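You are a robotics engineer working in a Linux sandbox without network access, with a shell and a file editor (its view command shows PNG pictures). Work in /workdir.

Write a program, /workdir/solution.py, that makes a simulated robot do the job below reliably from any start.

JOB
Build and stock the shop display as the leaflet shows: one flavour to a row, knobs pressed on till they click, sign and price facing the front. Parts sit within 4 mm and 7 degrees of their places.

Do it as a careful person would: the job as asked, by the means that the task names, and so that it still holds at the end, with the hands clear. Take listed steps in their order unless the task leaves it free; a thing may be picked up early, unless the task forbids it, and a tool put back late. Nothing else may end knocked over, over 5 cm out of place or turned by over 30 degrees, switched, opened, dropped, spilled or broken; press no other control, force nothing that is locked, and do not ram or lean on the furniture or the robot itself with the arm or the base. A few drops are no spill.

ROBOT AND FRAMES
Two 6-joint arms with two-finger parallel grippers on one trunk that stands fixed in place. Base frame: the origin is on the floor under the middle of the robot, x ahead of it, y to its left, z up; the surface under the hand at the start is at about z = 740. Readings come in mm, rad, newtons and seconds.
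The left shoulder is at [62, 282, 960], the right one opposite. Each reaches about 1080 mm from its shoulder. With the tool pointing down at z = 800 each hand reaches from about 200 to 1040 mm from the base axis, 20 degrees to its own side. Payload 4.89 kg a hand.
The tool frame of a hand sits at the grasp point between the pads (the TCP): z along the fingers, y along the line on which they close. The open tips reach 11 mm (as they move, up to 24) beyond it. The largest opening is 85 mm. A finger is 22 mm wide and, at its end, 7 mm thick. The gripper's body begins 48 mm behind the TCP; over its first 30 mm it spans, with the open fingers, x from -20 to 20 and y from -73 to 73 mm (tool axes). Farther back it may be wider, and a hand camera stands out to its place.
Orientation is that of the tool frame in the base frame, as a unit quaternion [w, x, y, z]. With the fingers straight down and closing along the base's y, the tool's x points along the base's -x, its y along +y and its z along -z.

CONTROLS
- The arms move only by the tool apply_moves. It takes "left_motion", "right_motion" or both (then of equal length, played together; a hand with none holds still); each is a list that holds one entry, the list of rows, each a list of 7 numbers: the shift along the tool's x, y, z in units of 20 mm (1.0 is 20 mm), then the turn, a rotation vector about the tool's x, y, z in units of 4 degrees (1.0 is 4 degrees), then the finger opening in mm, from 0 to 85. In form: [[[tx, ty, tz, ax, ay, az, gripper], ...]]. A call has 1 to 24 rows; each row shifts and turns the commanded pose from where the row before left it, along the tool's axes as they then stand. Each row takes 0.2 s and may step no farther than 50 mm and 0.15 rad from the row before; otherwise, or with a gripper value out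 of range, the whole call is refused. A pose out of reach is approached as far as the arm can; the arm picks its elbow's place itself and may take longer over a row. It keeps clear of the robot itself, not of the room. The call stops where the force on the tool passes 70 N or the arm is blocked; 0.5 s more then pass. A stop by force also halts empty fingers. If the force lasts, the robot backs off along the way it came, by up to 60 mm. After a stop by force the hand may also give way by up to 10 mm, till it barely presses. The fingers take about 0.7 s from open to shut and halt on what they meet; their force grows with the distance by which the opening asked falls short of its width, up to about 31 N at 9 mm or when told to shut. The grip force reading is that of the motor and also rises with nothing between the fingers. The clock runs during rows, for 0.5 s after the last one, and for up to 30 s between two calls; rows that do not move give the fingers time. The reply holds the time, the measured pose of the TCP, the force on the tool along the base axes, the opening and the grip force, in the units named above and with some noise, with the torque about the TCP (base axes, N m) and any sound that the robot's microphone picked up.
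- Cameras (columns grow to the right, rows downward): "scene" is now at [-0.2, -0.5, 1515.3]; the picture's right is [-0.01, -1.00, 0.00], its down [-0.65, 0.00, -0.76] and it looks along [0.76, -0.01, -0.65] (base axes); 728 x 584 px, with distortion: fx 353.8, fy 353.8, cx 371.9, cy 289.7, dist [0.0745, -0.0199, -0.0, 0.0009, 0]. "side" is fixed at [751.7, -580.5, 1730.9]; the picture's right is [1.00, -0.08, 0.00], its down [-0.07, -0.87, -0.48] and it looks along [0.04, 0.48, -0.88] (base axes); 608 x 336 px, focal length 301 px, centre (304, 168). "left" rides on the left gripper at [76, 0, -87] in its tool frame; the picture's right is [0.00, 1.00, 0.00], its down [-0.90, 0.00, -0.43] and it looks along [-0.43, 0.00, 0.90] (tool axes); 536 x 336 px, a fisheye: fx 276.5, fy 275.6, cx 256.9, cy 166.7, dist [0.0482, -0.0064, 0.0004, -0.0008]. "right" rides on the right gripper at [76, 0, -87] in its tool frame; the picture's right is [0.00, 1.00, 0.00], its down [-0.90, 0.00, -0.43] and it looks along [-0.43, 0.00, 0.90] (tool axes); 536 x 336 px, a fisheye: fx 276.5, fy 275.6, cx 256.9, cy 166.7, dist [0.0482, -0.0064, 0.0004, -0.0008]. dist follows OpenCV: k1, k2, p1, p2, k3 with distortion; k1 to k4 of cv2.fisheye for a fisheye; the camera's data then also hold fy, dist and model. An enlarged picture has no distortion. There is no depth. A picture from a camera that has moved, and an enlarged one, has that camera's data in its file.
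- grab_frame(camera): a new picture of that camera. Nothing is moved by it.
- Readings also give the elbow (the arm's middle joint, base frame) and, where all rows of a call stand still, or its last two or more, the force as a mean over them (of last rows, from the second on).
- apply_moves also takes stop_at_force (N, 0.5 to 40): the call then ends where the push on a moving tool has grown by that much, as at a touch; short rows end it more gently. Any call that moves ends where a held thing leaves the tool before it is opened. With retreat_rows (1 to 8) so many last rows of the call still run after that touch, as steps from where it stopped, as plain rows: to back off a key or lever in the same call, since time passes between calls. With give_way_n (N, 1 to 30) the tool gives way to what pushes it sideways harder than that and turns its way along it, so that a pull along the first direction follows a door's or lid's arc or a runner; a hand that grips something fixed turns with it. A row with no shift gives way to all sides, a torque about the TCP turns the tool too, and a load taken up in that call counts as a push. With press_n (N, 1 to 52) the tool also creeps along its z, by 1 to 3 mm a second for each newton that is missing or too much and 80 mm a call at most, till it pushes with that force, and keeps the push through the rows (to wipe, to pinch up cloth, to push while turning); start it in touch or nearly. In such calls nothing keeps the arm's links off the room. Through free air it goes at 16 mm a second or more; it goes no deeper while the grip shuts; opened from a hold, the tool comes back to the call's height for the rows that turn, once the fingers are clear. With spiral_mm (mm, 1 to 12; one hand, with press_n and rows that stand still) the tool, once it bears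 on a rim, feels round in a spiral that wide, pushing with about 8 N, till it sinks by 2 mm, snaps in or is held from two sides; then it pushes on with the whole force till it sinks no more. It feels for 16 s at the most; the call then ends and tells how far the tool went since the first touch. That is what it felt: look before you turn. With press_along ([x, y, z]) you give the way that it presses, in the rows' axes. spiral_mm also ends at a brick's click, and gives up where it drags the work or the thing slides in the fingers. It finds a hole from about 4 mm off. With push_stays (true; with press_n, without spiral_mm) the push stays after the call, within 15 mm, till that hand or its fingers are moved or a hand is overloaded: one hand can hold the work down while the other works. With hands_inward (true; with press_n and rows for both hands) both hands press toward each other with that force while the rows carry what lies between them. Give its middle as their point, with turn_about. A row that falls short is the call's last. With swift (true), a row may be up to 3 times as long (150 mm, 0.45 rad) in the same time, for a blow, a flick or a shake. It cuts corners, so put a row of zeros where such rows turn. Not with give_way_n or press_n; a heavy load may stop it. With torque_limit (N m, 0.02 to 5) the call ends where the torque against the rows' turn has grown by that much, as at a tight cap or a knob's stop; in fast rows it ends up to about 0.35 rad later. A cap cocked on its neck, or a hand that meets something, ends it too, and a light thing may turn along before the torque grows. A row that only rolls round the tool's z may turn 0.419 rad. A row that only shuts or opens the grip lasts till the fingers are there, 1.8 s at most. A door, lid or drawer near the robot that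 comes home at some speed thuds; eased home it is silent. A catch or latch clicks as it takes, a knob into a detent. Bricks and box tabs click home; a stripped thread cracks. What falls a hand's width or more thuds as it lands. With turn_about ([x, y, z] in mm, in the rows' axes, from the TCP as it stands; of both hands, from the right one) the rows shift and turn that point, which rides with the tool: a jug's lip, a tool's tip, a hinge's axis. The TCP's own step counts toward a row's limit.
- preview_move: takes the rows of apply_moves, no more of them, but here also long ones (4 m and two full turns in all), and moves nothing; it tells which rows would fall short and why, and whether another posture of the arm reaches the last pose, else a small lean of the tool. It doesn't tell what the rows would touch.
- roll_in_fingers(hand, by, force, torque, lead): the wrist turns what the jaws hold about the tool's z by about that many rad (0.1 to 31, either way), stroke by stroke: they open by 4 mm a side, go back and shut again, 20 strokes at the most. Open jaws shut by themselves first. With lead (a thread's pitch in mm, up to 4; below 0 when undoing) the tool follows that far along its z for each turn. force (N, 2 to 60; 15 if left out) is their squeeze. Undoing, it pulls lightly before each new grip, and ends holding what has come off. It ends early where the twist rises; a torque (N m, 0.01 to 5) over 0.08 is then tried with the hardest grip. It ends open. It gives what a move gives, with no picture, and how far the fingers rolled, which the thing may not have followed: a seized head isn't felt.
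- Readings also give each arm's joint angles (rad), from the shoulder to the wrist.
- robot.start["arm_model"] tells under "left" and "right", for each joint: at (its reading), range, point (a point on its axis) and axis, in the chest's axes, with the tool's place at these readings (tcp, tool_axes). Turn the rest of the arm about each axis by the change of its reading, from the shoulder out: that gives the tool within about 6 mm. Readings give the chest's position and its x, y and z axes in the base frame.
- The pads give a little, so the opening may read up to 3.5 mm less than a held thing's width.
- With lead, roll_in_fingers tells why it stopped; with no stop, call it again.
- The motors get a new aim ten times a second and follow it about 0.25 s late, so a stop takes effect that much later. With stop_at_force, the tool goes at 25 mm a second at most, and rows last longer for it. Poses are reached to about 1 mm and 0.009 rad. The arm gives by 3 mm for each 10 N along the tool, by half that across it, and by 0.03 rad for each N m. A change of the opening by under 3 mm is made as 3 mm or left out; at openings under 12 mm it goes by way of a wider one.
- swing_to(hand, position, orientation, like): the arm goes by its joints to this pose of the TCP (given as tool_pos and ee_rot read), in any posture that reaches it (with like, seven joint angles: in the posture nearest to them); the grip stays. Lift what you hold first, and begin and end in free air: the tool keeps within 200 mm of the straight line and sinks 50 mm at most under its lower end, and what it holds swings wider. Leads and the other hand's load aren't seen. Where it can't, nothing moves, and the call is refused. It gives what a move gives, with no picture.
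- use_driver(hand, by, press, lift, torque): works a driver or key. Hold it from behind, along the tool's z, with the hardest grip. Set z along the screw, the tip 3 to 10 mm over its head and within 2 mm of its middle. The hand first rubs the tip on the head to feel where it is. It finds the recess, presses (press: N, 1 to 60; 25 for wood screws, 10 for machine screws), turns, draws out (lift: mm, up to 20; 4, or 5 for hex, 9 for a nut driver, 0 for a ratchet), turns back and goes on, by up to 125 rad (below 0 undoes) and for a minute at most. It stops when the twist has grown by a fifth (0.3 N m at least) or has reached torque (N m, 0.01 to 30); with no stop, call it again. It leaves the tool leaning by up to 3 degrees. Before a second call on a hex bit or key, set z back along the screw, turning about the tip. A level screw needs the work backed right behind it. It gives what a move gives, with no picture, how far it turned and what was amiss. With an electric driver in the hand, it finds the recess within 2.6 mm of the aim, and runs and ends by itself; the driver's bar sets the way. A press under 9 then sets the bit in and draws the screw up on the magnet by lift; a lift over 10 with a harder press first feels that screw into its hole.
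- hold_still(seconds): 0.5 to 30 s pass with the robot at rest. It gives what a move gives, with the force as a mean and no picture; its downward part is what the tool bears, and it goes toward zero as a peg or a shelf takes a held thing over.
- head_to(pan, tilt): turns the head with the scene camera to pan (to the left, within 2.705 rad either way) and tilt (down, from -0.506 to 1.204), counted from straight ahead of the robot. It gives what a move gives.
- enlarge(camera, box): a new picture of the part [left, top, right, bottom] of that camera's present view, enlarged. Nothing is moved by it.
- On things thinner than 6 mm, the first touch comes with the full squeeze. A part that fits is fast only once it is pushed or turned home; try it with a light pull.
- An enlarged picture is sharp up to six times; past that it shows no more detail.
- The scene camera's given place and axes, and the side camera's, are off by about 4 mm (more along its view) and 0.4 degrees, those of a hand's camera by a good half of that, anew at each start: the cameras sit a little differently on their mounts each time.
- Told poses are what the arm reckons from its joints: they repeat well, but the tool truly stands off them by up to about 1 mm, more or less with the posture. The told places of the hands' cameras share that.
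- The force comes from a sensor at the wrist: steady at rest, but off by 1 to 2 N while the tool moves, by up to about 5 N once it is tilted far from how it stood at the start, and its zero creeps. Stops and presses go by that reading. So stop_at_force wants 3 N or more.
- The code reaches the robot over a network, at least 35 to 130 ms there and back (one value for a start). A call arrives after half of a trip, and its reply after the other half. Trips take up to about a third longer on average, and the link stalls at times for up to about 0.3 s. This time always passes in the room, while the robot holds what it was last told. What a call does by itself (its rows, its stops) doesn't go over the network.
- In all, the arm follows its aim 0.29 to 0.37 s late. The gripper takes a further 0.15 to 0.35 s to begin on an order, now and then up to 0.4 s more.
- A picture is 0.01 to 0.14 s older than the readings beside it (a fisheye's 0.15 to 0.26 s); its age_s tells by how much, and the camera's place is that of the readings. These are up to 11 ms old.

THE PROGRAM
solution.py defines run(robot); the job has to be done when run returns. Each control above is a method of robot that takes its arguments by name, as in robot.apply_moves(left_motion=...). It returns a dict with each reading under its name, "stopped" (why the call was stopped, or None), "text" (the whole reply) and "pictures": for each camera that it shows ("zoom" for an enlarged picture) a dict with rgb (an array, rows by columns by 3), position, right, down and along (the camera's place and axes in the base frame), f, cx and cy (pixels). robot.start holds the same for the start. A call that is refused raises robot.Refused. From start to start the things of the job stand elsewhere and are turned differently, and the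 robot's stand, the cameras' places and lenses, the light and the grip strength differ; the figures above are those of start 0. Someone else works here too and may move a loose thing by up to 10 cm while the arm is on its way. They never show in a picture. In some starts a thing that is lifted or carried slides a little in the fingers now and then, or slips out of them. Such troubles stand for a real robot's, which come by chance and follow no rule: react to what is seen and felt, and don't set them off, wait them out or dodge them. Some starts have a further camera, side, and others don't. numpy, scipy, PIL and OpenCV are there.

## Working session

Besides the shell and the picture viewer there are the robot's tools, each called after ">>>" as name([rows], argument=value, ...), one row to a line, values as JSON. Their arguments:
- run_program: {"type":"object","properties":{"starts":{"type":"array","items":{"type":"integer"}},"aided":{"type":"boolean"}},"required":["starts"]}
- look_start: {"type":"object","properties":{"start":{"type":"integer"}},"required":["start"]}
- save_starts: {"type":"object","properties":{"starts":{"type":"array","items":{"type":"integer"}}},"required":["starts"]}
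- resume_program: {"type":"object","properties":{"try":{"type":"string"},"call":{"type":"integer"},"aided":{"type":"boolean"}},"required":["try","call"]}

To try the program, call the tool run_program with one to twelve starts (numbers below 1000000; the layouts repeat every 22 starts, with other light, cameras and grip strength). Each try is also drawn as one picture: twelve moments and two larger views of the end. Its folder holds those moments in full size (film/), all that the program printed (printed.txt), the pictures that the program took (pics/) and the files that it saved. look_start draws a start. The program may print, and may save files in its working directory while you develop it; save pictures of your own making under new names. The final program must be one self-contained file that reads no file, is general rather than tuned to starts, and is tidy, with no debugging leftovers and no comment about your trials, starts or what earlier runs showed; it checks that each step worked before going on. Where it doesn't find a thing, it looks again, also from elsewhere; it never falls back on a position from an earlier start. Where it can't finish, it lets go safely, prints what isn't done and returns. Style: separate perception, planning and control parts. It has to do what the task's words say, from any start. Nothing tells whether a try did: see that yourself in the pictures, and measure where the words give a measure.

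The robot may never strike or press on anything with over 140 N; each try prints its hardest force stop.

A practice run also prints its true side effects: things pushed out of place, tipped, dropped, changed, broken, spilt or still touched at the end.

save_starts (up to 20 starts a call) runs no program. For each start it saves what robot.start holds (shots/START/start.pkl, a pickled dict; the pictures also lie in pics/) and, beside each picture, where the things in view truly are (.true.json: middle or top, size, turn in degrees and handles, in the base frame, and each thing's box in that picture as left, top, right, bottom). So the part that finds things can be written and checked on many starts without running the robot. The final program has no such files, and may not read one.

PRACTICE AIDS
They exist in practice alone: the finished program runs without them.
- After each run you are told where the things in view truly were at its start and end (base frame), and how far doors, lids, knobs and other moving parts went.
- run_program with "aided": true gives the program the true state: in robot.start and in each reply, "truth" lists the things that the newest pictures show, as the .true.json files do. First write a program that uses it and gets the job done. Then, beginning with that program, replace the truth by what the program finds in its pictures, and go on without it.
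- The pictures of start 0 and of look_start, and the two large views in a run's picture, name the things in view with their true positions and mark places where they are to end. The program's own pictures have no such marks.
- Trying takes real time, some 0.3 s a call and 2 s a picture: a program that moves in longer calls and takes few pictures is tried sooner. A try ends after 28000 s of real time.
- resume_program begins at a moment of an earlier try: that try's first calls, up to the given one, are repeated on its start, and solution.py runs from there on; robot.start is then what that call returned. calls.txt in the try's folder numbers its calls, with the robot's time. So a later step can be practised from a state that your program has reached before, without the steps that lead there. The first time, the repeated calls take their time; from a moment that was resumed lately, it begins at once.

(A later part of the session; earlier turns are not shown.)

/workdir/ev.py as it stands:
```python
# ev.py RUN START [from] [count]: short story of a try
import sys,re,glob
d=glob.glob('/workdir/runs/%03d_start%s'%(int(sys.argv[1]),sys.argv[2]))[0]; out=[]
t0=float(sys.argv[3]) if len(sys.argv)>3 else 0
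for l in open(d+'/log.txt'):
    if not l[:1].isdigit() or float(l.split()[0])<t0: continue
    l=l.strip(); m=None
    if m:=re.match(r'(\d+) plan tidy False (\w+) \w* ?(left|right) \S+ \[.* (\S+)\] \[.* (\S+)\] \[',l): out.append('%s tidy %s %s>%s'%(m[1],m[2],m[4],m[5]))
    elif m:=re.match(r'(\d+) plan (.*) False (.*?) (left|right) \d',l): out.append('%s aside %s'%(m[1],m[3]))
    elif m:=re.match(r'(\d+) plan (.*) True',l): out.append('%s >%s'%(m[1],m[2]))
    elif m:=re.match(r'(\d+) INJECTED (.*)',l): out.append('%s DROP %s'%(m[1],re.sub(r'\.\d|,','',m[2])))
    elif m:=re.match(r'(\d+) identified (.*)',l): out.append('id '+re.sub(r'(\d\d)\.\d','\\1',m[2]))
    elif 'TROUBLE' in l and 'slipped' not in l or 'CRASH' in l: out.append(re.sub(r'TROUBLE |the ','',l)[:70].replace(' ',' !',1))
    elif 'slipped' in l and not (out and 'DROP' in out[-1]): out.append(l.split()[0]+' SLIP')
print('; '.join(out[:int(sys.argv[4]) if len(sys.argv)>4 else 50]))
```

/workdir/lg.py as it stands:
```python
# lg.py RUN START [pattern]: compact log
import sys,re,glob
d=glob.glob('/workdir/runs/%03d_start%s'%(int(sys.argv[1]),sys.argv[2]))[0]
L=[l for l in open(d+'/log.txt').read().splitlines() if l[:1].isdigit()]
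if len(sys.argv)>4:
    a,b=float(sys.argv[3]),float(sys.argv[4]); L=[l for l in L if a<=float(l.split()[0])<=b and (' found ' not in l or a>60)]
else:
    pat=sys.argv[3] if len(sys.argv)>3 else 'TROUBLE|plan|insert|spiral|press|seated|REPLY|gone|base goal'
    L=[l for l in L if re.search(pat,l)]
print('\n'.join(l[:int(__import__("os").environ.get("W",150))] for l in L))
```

>>> run_program(starts=[1,2,4,5,6,8,9,10])

```text
start 1: the program ran to its end; ended at 812 s after 312 calls; force stops 0; side effects: none; picture: runs/032_start1/film.png
truly, at the start (base frame, mm): display base middle [825.0, -140.0, 756.0], turned -91.0 degrees; short post middle [1036.0, -349.0, 764.0], turned 151.0 degrees; short post middle [766.0, -686.0, 764.0], turned 56.0 degrees; display shelf middle [660.0, -562.0, 746.0], turned -87.0 degrees; tall post middle [840.0, -367.0, 781.0], turned 38.0 degrees; tall post middle [834.0, -427.0, 781.0], turned -142.0 degrees; display shelf middle [760.0, -461.0, 746.0], turned -87.0 degrees; header sign middle [956.0, -445.0, 797.0], turned -79.0 degrees; price block middle [628.0, 192.0, 756.0], turned 91.0 degrees; spiral cracker tub middle [956.0, 346.0, 766.0], turned 104.0 degrees; spiral cracker tub middle [714.0, 245.0, 766.0], turned -111.0 degrees; spiral cracker tub middle [900.0, 210.0, 766.0], turned 159.0 degrees; macaroni tub middle [995.0, -3.0, 766.0], turned 92.0 degrees; macaroni tub middle [737.0, 63.0, 766.0], turned -27.0 degrees; macaroni tub middle [657.0, -104.0, 766.0], turned -53.0 degrees; cheese stick tub middle [994.0, 257.0, 766.0], turned 72.0 degrees
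truly, at the end (base frame, mm): display base middle [766.0, -112.0, 756.0], turned -91.0 degrees; short post middle [783.0, 6.0, 784.0], turned -150.0 degrees; short post middle [779.0, -230.0, 784.0], turned 95.0 degrees; display shelf middle [781.0, -112.0, 792.0], turned 89.0 degrees; tall post middle [849.0, 5.0, 801.0], turned 93.0 degrees; tall post middle [845.0, -231.0, 801.0], turned -131.0 degrees; display shelf middle [811.0, -288.0, 746.0], turned 2.0 degrees; header sign middle [956.0, -445.0, 797.0], turned -79.0 degrees; price block middle [628.0, 192.0, 756.0], turned 91.0 degrees; spiral cracker tub middle [956.0, 346.0, 766.0], turned 104.0 degrees; spiral cracker tub middle [714.0, 245.0, 766.0], turned -111.0 degrees; spiral cracker tub middle [900.0, 210.0, 766.0], turned 159.0 degrees; macaroni tub middle [995.0, -3.0, 766.0], turned 92.0 degrees; macaroni tub middle [737.0, 63.0, 766.0], turned -27.0 degrees; macaroni tub middle [867.0, -513.0, 766.0], turned -99.0 degrees; cheese stick tub middle [994.0, 257.0, 766.0], turned 72.0 degrees
fitted 5 missing [] last: no way to get at the shelf

start 2: the program ran to its end; ended at 1561 s after 592 calls; force stops 0; side effects: none; picture: runs/032_start2/film.png
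truly, at the start (base frame, mm): display base middle [840.0, -150.0, 756.0], turned -90.0 degrees; short post middle [832.0, -339.0, 764.0], turned -147.0 degrees; short post middle [1085.0, -369.0, 764.0], turned -118.0 degrees; display shelf middle [679.0, -480.0, 746.0], turned -91.0 degrees; tall post middle [882.0, -396.0, 781.0], turned -79.0 degrees; tall post middle [600.0, -411.0, 781.0], turned 80.0 degrees; display shelf middle [817.0, -586.0, 746.0], turned -113.0 degrees; header sign middle [950.0, -461.0, 797.0], turned -84.0 degrees; price block middle [678.0, -134.0, 756.0], turned -85.0 degrees; spiral cracker tub middle [933.0, 58.0, 766.0], turned -47.0 degrees; spiral cracker tub middle [940.0, 150.0, 766.0], turned -56.0 degrees; spiral cracker tub middle [668.0, -34.0, 766.0], turned 158.0 degrees; macaroni tub middle [794.0, 239.0, 766.0], turned 89.0 degrees; macaroni tub middle [701.0, 357.0, 766.0], turned 77.0 degrees; macaroni tub middle [901.0, 284.0, 766.0], turned 45.0 degrees; cheese stick tub middle [672.0, 78.0, 766.0], turned 164.0 degrees
truly, at the end (base frame, mm): display base middle [731.0, -136.0, 756.0], turned -91.0 degrees; short post middle [747.0, -18.0, 784.0], turned -108.0 degrees; short post middle [745.0, -254.0, 784.0], turned 152.0 degrees; display shelf middle [694.0, -203.0, 766.0], turned 34.0 degrees; tall post middle [813.0, -18.0, 801.0], turned -55.0 degrees; tall post middle [811.0, -255.0, 801.0], turned 90.0 degrees; display shelf middle [746.0, -136.0, 792.0], turned -90.0 degrees; header sign middle [950.0, -461.0, 797.0], turned -84.0 degrees; price block middle [700.0, 160.0, 756.0], turned 180.0 degrees; spiral cracker tub middle [933.0, 58.0, 766.0], turned -47.0 degrees; spiral cracker tub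 middle [940.0, 150.0, 766.0], turned -56.0 degrees; spiral cracker tub middle [784.0, -414.0, 766.0], turned 128.0 degrees; macaroni tub middle [794.0, 239.0, 766.0], turned 89.0 degrees; macaroni tub middle [701.0, 357.0, 766.0], turned 77.0 degrees; macaroni tub middle [901.0, 284.0, 766.0], turned 45.0 degrees; cheese stick tub middle [672.0, 78.0, 766.0], turned 164.0 degrees
fitted 5 missing ['shelf'] last: no shelf is to be found

start 4: the program ran to its end; ended at 640 s after 307 calls; force stops 0; side effects: none; picture: runs/032_start4/film.png
truly, at the start (base frame, mm): display base middle [851.0, -55.0, 756.0], turned -90.0 degrees; short post middle [642.0, -58.0, 764.0], turned 66.0 degrees; short post middle [1048.0, -385.0, 764.0], turned -154.0 degrees; display shelf middle [665.0, -363.0, 746.0], turned -94.0 degrees; tall post middle [919.0, -260.0, 781.0], turned -59.0 degrees; tall post middle [870.0, -382.0, 781.0], turned 120.0 degrees; display shelf middle [787.0, -350.0, 746.0], turned -90.0 degrees; header sign middle [967.0, -376.0, 797.0], turned -89.0 degrees; price block middle [621.0, 114.0, 756.0], turned -116.0 degrees; spiral cracker tub middle [876.0, 310.0, 766.0], turned 169.0 degrees; spiral cracker tub middle [720.0, 307.0, 766.0], turned -5.0 degrees; spiral cracker tub middle [802.0, 168.0, 766.0], turned -114.0 degrees; macaroni tub middle [693.0, 91.0, 766.0], turned 176.0 degrees; macaroni tub middle [973.0, 345.0, 766.0], turned -43.0 degrees; macaroni tub middle [718.0, 202.0, 766.0], turned -117.0 degrees; cheese stick tub middle [919.0, 227.0, 766.0], turned 134.0 degrees
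truly, at the end (base frame, mm): display base middle [781.0, -55.0, 756.0], turned -90.0 degrees; short post middle [796.0, 62.0, 784.0], turned 46.0 degrees; short post middle [795.0, -173.0, 784.0], turned -147.0 degrees; display shelf middle [796.0, -55.0, 792.0], turned 90.0 degrees; tall post middle [862.0, 62.0, 801.0], turned -39.0 degrees; tall post middle [861.0, -174.0, 801.0], turned 140.0 degrees; display shelf middle [862.0, -56.0, 826.0], turned 90.0 degrees; header sign middle [852.0, -540.0, 797.0], turned 0.0 degrees; price block middle [621.0, 114.0, 756.0], turned -116.0 degrees; spiral cracker tub middle [876.0, 310.0, 766.0], turned 169.0 degrees; spiral cracker tub middle [720.0, 307.0, 766.0], turned -5.0 degrees; spiral cracker tub middle [802.0, 168.0, 766.0], turned -114.0 degrees; macaroni tub middle [741.0, 412.0, 766.0], turned -154.0 degrees; macaroni tub middle [973.0, 345.0, 766.0], turned -43.0 degrees; macaroni tub middle [718.0, 202.0, 766.0], turned -117.0 degrees; cheese stick tub middle [919.0, 227.0, 766.0], turned 134.0 degrees
fitted 7 missing [] last: the shelf slipped in the fingers

start 5: the program ran to its end; ended at 699 s after 339 calls; force stops 0; side effects: none; picture: runs/032_start5/film.png
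truly, at the start (base frame, mm): display base middle [877.0, -135.0, 756.0], turned -94.0 degrees; short post middle [626.0, -331.0, 764.0], turned -163.0 degrees; short post middle [871.0, -377.0, 764.0], turned -157.0 degrees; display shelf middle [687.0, -489.0, 746.0], turned -90.0 degrees; tall post middle [870.0, -451.0, 781.0], turned -164.0 degrees; tall post middle [785.0, -695.0, 781.0], turned 10.0 degrees; display shelf middle [771.0, -461.0, 746.0], turned -91.0 degrees; header sign middle [1037.0, -457.0, 797.0], turned -85.0 degrees; price block middle [659.0, -158.0, 756.0], turned -168.0 degrees; spiral cracker tub middle [973.0, 117.0, 766.0], turned 38.0 degrees; spiral cracker tub middle [657.0, 366.0, 766.0], turned -127.0 degrees; spiral cracker tub middle [819.0, 65.0, 766.0], turned -127.0 degrees; macaroni tub middle [855.0, 217.0, 766.0], turned 75.0 degrees; macaroni tub middle [683.0, 133.0, 766.0], turned -58.0 degrees; macaroni tub middle [664.0, 257.0, 766.0], turned 134.0 degrees; cheese stick tub middle [708.0, 19.0, 766.0], turned -88.0 degrees
truly, at the end (base frame, mm): display base middle [736.0, -107.0, 756.0], turned -94.0 degrees; short post middle [760.0, 9.0, 784.0], turned -137.0 degrees; short post middle [743.0, -226.0, 784.0], turned -147.0 degrees; display shelf middle [817.0, -113.0, 826.0], turned 86.0 degrees; tall post middle [826.0, 4.0, 801.0], turned -89.0 degrees; tall post middle [808.0, -231.0, 801.0], turned 50.0 degrees; display shelf middle [751.0, -109.0, 792.0], turned 86.0 degrees; header sign middle [1037.0, -457.0, 797.0], turned -85.0 degrees; price block middle [937.0, -388.0, 756.0], turned 86.0 degrees; spiral cracker tub middle [973.0, 117.0, 766.0], turned 38.0 degrees; spiral cracker tub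 middle [657.0, 366.0, 766.0], turned -127.0 degrees; spiral cracker tub middle [819.0, 65.0, 766.0], turned -127.0 degrees; macaroni tub middle [855.0, 217.0, 766.0], turned 75.0 degrees; macaroni tub middle [683.0, 133.0, 766.0], turned -58.0 degrees; macaroni tub middle [664.0, 257.0, 766.0], turned 134.0 degrees; cheese stick tub middle [756.0, 213.0, 766.0], turned -72.0 degrees
fitted 7 missing [] last: the shelf slipped in the fingers

start 6: the program ran to its end; ended at 822 s after 401 calls; force stops 0; side effects: none; picture: runs/032_start6/film.png
truly, at the start (base frame, mm): display base middle [870.0, -9.0, 756.0], turned -85.0 degrees; short post middle [1075.0, -279.0, 764.0], turned 17.0 degrees; short post middle [669.0, -270.0, 764.0], turned 137.0 degrees; display shelf middle [731.0, -327.0, 746.0], turned -90.0 degrees; tall post middle [930.0, -471.0, 781.0], turned -114.0 degrees; tall post middle [961.0, -327.0, 781.0], turned 178.0 degrees; display shelf middle [847.0, -313.0, 746.0], turned -95.0 degrees; header sign middle [1006.0, -356.0, 797.0], turned -89.0 degrees; price block middle [689.0, 135.0, 756.0], turned 72.0 degrees; spiral cracker tub middle [808.0, 206.0, 766.0], turned -164.0 degrees; spiral cracker tub middle [714.0, 440.0, 766.0], turned -55.0 degrees; spiral cracker tub middle [1066.0, 352.0, 766.0], turned 81.0 degrees; macaroni tub middle [966.0, 362.0, 766.0], turned -30.0 degrees; macaroni tub middle [869.0, 406.0, 766.0], turned 57.0 degrees; macaroni tub middle [719.0, 269.0, 766.0], turned 129.0 degrees; cheese stick tub middle [929.0, 229.0, 766.0], turned 170.0 degrees
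truly, at the end (base frame, mm): display base middle [779.0, -21.0, 756.0], turned -88.0 degrees; short post middle [798.0, -139.0, 784.0], turned 171.0 degrees; short post middle [790.0, 97.0, 784.0], turned 163.0 degrees; display shelf middle [860.0, -19.0, 826.0], turned 91.0 degrees; tall post middle [863.0, -137.0, 801.0], turned -94.0 degrees; tall post middle [856.0, 99.0, 801.0], turned -151.0 degrees; display shelf middle [794.0, -21.0, 792.0], turned -88.0 degrees; header sign middle [849.0, -559.0, 797.0], turned 2.0 degrees; price block middle [792.0, 434.0, 756.0], turned 95.0 degrees; spiral cracker tub middle [808.0, 206.0, 766.0], turned -164.0 degrees; spiral cracker tub middle [714.0, 440.0, 766.0], turned -55.0 degrees; spiral cracker tub middle [1066.0, 352.0, 766.0], turned 81.0 degrees; macaroni tub middle [966.0, 362.0, 766.0], turned -30.0 degrees; macaroni tub middle [869.0, 406.0, 766.0], turned 57.0 degrees; macaroni tub middle [719.0, 269.0, 766.0], turned 129.0 degrees; cheese stick tub middle [929.0, 229.0, 766.0], turned 170.0 degrees
fitted 7 missing [] last: the shelf slipped in the fingers

start 8: the program ran to its end; ended at 2030 s after 690 calls; force stops 0; side effects: none; picture: runs/032_start8/film.png
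truly, at the start (base frame, mm): display base middle [881.0, -46.0, 756.0], turned -91.0 degrees; short post middle [673.0, 18.0, 764.0], turned 33.0 degrees; short post middle [837.0, -250.0, 764.0], turned -155.0 degrees; display shelf middle [670.0, -348.0, 746.0], turned -93.0 degrees; tall post middle [891.0, -501.0, 781.0], turned -13.0 degrees; tall post middle [917.0, -311.0, 781.0], turned 89.0 degrees; display shelf middle [767.0, -366.0, 746.0], turned -94.0 degrees; header sign middle [1029.0, -359.0, 797.0], turned -122.0 degrees; price block middle [717.0, 89.0, 756.0], turned -90.0 degrees; spiral cracker tub middle [1034.0, 332.0, 766.0], turned 10.0 degrees; spiral cracker tub middle [637.0, 319.0, 766.0], turned 97.0 degrees; spiral cracker tub middle [814.0, 216.0, 766.0], turned -97.0 degrees; macaroni tub middle [938.0, 244.0, 766.0], turned -174.0 degrees; macaroni tub middle [822.0, 465.0, 766.0], turned 42.0 degrees; macaroni tub middle [690.0, 199.0, 766.0], turned -134.0 degrees; cheese stick tub middle [902.0, 159.0, 766.0], turned -147.0 degrees
truly, at the end (base frame, mm): display base middle [766.0, -65.0, 756.0], turned -90.0 degrees; short post middle [780.0, 53.0, 784.0], turned 44.0 degrees; short post middle [783.0, -185.0, 787.0], turned -168.0 degrees; display shelf middle [670.0, -348.0, 746.0], turned -93.0 degrees; tall post middle [848.0, -183.0, 801.0], turned 8.0 degrees; tall post middle [846.0, 53.0, 801.0], turned 119.0 degrees; display shelf middle [785.0, -159.0, 788.0], turned 38.0 degrees; header sign middle [1029.0, -359.0, 797.0], turned -122.0 degrees; price block middle [771.0, 370.0, 756.0], turned 0.0 degrees; spiral cracker tub middle [1034.0, 332.0, 766.0], turned 10.0 degrees; spiral cracker tub middle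 [637.0, 319.0, 766.0], turned 97.0 degrees; spiral cracker tub middle [814.0, 216.0, 766.0], turned -97.0 degrees; macaroni tub middle [938.0, 244.0, 766.0], turned -174.0 degrees; macaroni tub middle [822.0, 465.0, 766.0], turned 42.0 degrees; macaroni tub middle [690.0, 199.0, 766.0], turned -134.0 degrees; cheese stick tub middle [902.0, 159.0, 766.0], turned -147.0 degrees
fitted 3 missing ['shelf', 'short post'] last: no short post is to be found

start 9: the program ran to its end; ended at 851 s after 328 calls; force stops 0; side effects: none; picture: runs/032_start9/film.png
truly, at the start (base frame, mm): display base middle [846.0, -97.0, 756.0], turned -86.0 degrees; short post middle [1000.0, -545.0, 764.0], turned -119.0 degrees; short post middle [858.0, -378.0, 764.0], turned 107.0 degrees; display shelf middle [672.0, -454.0, 746.0], turned -81.0 degrees; tall post middle [1043.0, -416.0, 781.0], turned -128.0 degrees; tall post middle [853.0, -298.0, 781.0], turned -77.0 degrees; display shelf middle [773.0, -416.0, 746.0], turned -93.0 degrees; header sign middle [929.0, -449.0, 797.0], turned -92.0 degrees; price block middle [663.0, -90.0, 756.0], turned -14.0 degrees; spiral cracker tub middle [1005.0, 164.0, 766.0], turned -178.0 degrees; spiral cracker tub middle [885.0, 208.0, 766.0], turned -139.0 degrees; spiral cracker tub middle [807.0, 121.0, 766.0], turned 20.0 degrees; macaroni tub middle [664.0, 378.0, 766.0], turned 100.0 degrees; macaroni tub middle [681.0, 198.0, 766.0], turned -79.0 degrees; macaroni tub middle [623.0, 102.0, 766.0], turned -113.0 degrees; cheese stick tub middle [797.0, 274.0, 766.0], turned 130.0 degrees
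truly, at the end (base frame, mm): display base middle [758.0, -85.0, 756.0], turned -86.0 degrees; short post middle [781.0, -202.0, 784.0], turned -104.0 degrees; short post middle [764.0, 34.0, 784.0], turned 141.0 degrees; display shelf middle [773.0, -83.0, 792.0], turned 94.0 degrees; tall post middle [847.0, -197.0, 801.0], turned -25.0 degrees; tall post middle [830.0, 39.0, 801.0], turned -52.0 degrees; display shelf middle [778.0, -249.0, 746.0], turned 5.0 degrees; header sign middle [952.0, -269.0, 797.0], turned -85.0 degrees; price block middle [823.0, -605.0, 756.0], turned 4.0 degrees; spiral cracker tub middle [1005.0, 164.0, 766.0], turned -178.0 degrees; spiral cracker tub middle [885.0, 208.0, 766.0], turned -139.0 degrees; spiral cracker tub middle [807.0, 121.0, 766.0], turned 20.0 degrees; macaroni tub middle [664.0, 378.0, 766.0], turned 100.0 degrees; macaroni tub middle [681.0, 198.0, 766.0], turned -79.0 degrees; macaroni tub middle [623.0, 102.0, 766.0], turned -113.0 degrees; cheese stick tub middle [797.0, 274.0, 766.0], turned 130.0 degrees
fitted 5 missing [] last: no way to get at the shelf

start 10: the program ran to its end; ended at 459 s after 241 calls; force stops 0; side effects: none; picture: runs/032_start10/film.png
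truly, at the start (base frame, mm): display base middle [823.0, -124.0, 756.0], turned -89.0 degrees; short post middle [1085.0, -361.0, 764.0], turned -101.0 degrees; short post middle [1066.0, -307.0, 764.0], turned -3.0 degrees; display shelf middle [677.0, -497.0, 746.0], turned -89.0 degrees; tall post middle [855.0, -678.0, 781.0], turned 89.0 degrees; tall post middle [991.0, -214.0, 781.0], turned -154.0 degrees; display shelf middle [868.0, -458.0, 746.0], turned -84.0 degrees; header sign middle [960.0, -437.0, 797.0], turned -90.0 degrees; price block middle [653.0, -43.0, 756.0], turned -156.0 degrees; spiral cracker tub middle [755.0, 384.0, 766.0], turned -32.0 degrees; spiral cracker tub middle [717.0, 261.0, 766.0], turned -99.0 degrees; spiral cracker tub middle [646.0, 155.0, 766.0], turned 117.0 degrees; macaroni tub middle [981.0, 181.0, 766.0], turned 145.0 degrees; macaroni tub middle [630.0, 266.0, 766.0], turned 164.0 degrees; macaroni tub middle [886.0, 182.0, 766.0], turned -124.0 degrees; cheese stick tub middle [910.0, 91.0, 766.0], turned -26.0 degrees
truly, at the end (base frame, mm): display base middle [755.0, -82.0, 756.0], turned -89.0 degrees; short post middle [768.0, 36.0, 784.0], turned 160.0 degrees; short post middle [771.0, -200.0, 784.0], turned -22.0 degrees; display shelf middle [835.0, -80.0, 826.0], turned 91.0 degrees; tall post middle [837.0, -199.0, 801.0], turned 130.0 degrees; tall post middle [834.0, 37.0, 801.0], turned -144.0 degrees; display shelf middle [770.0, -83.0, 792.0], turned 91.0 degrees; header sign middle [897.0, -666.0, 797.0], turned 1.0 degrees; price block middle [773.0, -428.0, 756.0], turned 91.0 degrees; spiral cracker tub middle [755.0, 384.0, 766.0], turned -32.0 degrees; spiral cracker tub middle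 [717.0, 261.0, 766.0], turned -99.0 degrees; spiral cracker tub middle [646.0, 155.0, 766.0], turned 117.0 degrees; macaroni tub middle [981.0, 181.0, 766.0], turned 145.0 degrees; macaroni tub middle [630.0, 266.0, 766.0], turned 164.0 degrees; macaroni tub middle [886.0, 182.0, 766.0], turned -124.0 degrees; cheese stick tub middle [910.0, 91.0, 766.0], turned -26.0 degrees
fitted 7 missing [] last: None
```

```bash
cd /workdir && for s in 1 9 2 8 4 5 6; do echo "== $s"; python3 ev.py 032 $s 280 28 | cut -c1-1100; done
```

```text
== 1
311 >middle shelf; 327 DROP shelf [764 -404 904]; id shelf up 1.00 [761 -432 746]; 383 >middle shelf; 404 DROP shelf [777 -227 905]; id shelf up 1.00 [811 -288 746]; 463 >middle shelf; 517 !no way to get at shelf; id shelf up 1.00 [811 -287 746]; 533 !no way to get at shelf; id shelf up 1.00 [811 -287 746]; 558 !no way to get at shelf; id shelf up 1.00 [811 -287 746]; 583 !no way to get at shelf; id shelf up 1.00 [811 -287 746]; 606 !no way to get at shelf; id shelf up 1.00 [811 -288 746]; 627 !no way to get at shelf; id shelf up 1.00 [811 -287 746]; 647 !no way to get at shelf; id shelf up 1.00 [811 -288 746]; 666 !no way to get at shelf; id shelf up 1.00 [811 -287 746]; 684 !no way to get at shelf; id shelf up 1.00 [811 -288 746]; 702 !no way to get at shelf; id shelf up 1.00 [811 -288 746]; 720 !no way to get at shelf
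== 9
289 >left short post; 324 aside header sign; 361 >right short post; 400 >middle shelf; 418 DROP shelf [773 -211 906]; id shelf up 1.00 [778 -250 746]; 494 >middle shelf; 545 !no way to get at shelf; id shelf up 1.00 [778 -250 746]; 562 !no way to get at shelf; id shelf up 1.00 [778 -250 746]; 588 !no way to get at shelf; id shelf up 1.00 [778 -250 746]; 613 !no way to get at shelf; id shelf up 1.00 [778 -250 746]; 636 !no way to get at shelf; id shelf up 1.00 [778 -250 746]; 658 !no way to get at shelf; id shelf up 1.00 [778 -250 746]; 678 !no way to get at shelf; id shelf up 1.00 [778 -250 746]; 697 !no way to get at shelf; id shelf up 1.00 [778 -250 746]; 716 !no way to get at shelf; id shelf up 1.00 [778 -250 746]; 736 !no way to get at shelf; id shelf up 1.00 [778 -250 746]; 755 !no way to get at shelf
== 2
312 >left short post; 346 >right short post; 429 >middle shelf; 448 DROP shelf [729 -219 905]; id None [621 -288 754]; id None [745 -134 791]; id None [1121 -262 754]; id None [635 -133 770]; id None [1039 -257 782]; id None [1199 128 754]; 704 >middle shelf; 738 !no shelf is to be found; id None [621 -288 754]; id None [707 -160 790]; id None [812 -135 825]; id None [1122 -262 754]; id None [1157 -285 754]; id None [635 -132 770]; id None [1039 -257 782]; id None [1199 128 754]; 1002 !no shelf is to be found; id None [621 -288 754]; id None [707 -151 790]; id None [812 -135 825]; id None [1122 -262 754]; id None [1160 -285 754]; id None [635 -131 770]; id None [1039 -258 782]
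== 8
297 >right tall post; 330 >left short post; 374 >right short post; 414 >middle shelf; 431 DROP shelf [775 -139 904]; id shelf up 0.86 [769 -140 779]; 462 tidy shelf 0.9>1.0; 496 !fingers missed shelf; id None [747 -230 754]; id None [920 -107 754]; id None [781 -64 792]; id None [895 -82 754]; id None [1147 222 754]; id None [906 -50 754]; id None [884 -125 766]; id None [1180 -176 754]; id None [1103 -191 754]; id None [1057 -168 774]; 852 !right short post is gone from its place; id None [747 -230 754]; id None [920 -107 754]; id None [781 -182 784]; id None [895 -82 754]; id None [1147 222 754]; id None [904 -52 754]; id None [795 -168 770]; id None [770 -187 774]; id None [883 -128 766]
== 4
316 aside header sign; 357 >right short post; 391 >middle shelf; 413 DROP shelf [794 -70 904]; id shelf up 1.00 [785 -86 765]; 440 tidy shelf 1.0>1.0; 502 >middle shelf; 546 >top shelf; 591 >left knob
== 5
304 >right tall post; 351 >left short post; 390 >right short post; 437 >middle shelf; 463 DROP shelf [751 -123 904]; id shelf up 1.00 [733 -151 765]; 490 tidy shelf 1.0>1.0; 556 >middle shelf; 606 >top shelf; 656 >left knob
== 6
308 >left short post; 348 aside header sign; 384 >right short post; 404 SLIP; id short post up 0.00 [796 -196 752]; 428 tidy short 0.0>1.0; id short post up 1.00 [946 -378 764]; 504 >right short post; 530 SLIP; 550 >right short post; 580 >middle shelf; 624 >top shelf; 644 DROP shelf [772 -226 889]; id shelf up 1.00 [764 -252 756]; 672 tidy shelf 1.0>1.0; 729 >top shelf; 774 >left knob
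```

```bash
cd /workdir && python3 lg.py 032 2 448 560 | cut -c1-130 | grep -v settle | head -50; echo; python3 lg.py 032 8 431 560 | cut -c1-130 | grep -v "settle" | head -70
```

```text
448 INJECTED shelf [729.5, -219.5, 905.3]
456 REPLY injected: the held thing left the tool {}
456 TROUBLE the shelf slipped in the fingers 
464 pic 225 scene
464 pic 226 scene
464 pic 227 scene
464 pic 228 scene
473 pic 231 right
478 pic 233 right
478 identified None [621.4 -288.2 754.0]
478 pic 234 scene
496 pic 236 right
502 pic 238 right
502   lies shelf [744.2 -132.6 791.9] 1.00 0.19 527 -0.12 0.00
502   lies shelf [744.7 -136.4 762.6] 0.99 0.35 525 0.41 0.00
502   lies shelf [745.4 -135.3 803.3] 1.00 0.20 548 -0.17 0.00
502   lies shelf [744.4 -121.0 792.8] 0.99 0.26 555 -0.17 0.00
502   lies shelf [746.1 -134.2 814.8] 1.00 0.20 548 -0.28 0.00
502   lies shelf [748.1 -117.9 802.6] 0.99 0.27 595 -0.27 0.00
502 identified None [745.3 -134.4 791.8]
520 pic 240 right
523 pic 242 right
523 pic 243 scene
527 pic 245 right
534 pic 248 right
534 identified None [1121.2 -262.8 754.0]
558 adrift [-1.9 0.9 -3.3] [0.0 -0.3 -0.0]
558 pic 251 left

431 INJECTED shelf [775.1, -139.7, 904.8]
439 REPLY injected: the held thing left the tool {}
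439 TROUBLE the shelf slipped in the fingers 
448 pic 204 scene
448 pic 205 scene
448 pic 206 scene
448 pic 207 scene
457 pic 210 right
462 pic 212 right
462   lies shelf [777.3 -59.9 792.0] 1.00 0.27 429 0.40 0.00
462   lies shelf [773.8 -49.1 789.0] 1.00 0.28 346 0.50 0.00
462   lies shelf [778.5 -61.6 803.5] 1.00 0.28 427 0.36 0.00
462   lies shelf [770.1 -56.0 803.5] 0.99 0.31 443 0.41 0.00
462   lies shelf [778.5 -61.6 815.0] 1.00 0.30 417 0.27 0.00
462   lies shelf [772.3 -48.7 817.8] 0.99 0.30 403 0.47 0.00
462   lies shelf [769.1 -140.9 779.9] 0.86 0.97 609 0.58 0.00
462   lies shelf [769.1 -140.9 779.9] 0.86 0.97 609 0.65 0.00
462   lies shelf [719.3 -187.3 780.1] 0.86 0.62 620 -0.25 0.00
462 identified shelf up 0.86 [769.1 -140.9 779.9]
462 plan tidy False shelf right 4.71 [-0.4 0.4 0.9] [0.0 0.0 1.0] [771.0 -384.1 740.0]
483 pic 214 right
483   along shelf [85.1 0.6] 0.97 219 0.48 176
488 pic 217 right
488   along shelf [80.0 -0.0] 0.95 176 0.51 184
492 REPLY stopped in row 3 (right hand): the held thing left the tool; the commanded pose is now the measured one {}
492 gripped shelf 6.10 [-0.2 -0.0 0.2]
496 TROUBLE the fingers missed the shelf 
503 pic 224 scene
503 pic 225 scene
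503 pic 226 scene
503 display [1.7 -0.6 0.0] 0.70 1094
503 pic 227 scene
513 pic 230 right
518 pic 232 right
518   lies shelf [781.9 -63.4 792.0] 1.00 0.25 355 0.46 0.00
518   lies shelf [765.2 -74.9 796.6] 0.98 0.34 499 0.44 0.00
518   lies shelf [781.7 -62.7 803.5] 1.00 0.21 353 0.43 0.00
518   lies shelf [761.4 -75.2 806.6] 0.98 0.30 487 0.34 0.00
518   lies shelf [783.2 -63.8 815.0] 1.00 0.24 353 0.44 0.00
518   lies shelf [775.8 -59.7 815.0] 1.00 0.23 326 0.50 0.00
518 identified None [747.7 -230.6 754.0]
518 pic 233 scene
538 pic 235 right
543 pic 237 right
543   lies shelf [780.1 -66.3 792.0] 1.00 0.23 400 0.30 0.00
543   lies shelf [771.3 -62.6 788.9] 0.99 0.21 411 0.52 0.00
543   lies shelf [781.7 -66.6 803.5] 1.00 0.21 407 0.15 0.00
543   lies shelf [780.6 -59.3 799.3] 0.99 0.23 392 0.50 0.00
543   lies shelf [781.4 -67.1 815.0] 1.00 0.19 395 0.07 0.00
543   lies shelf [783.7 -64.8 817.7] 1.00 0.21 391 0.42 0.00
543 identified None [920.4 -107.4 754.0]
543 pic 238 scene
```

```bash
cd /workdir && C=4 H=400 python3 -m exp.grid 032 2:234r 2:236r 8:207r 8:217 8:233r 8:235r 1:$(grep "pic .* right" runs/032_start1/log.txt | tail -1 | cut -d' ' -f3)r 9:$(grep "pic .* right" runs/032_start9/log.txt | tail -1 | cut -d' ' -f3)r
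```

```text
(no output)
```

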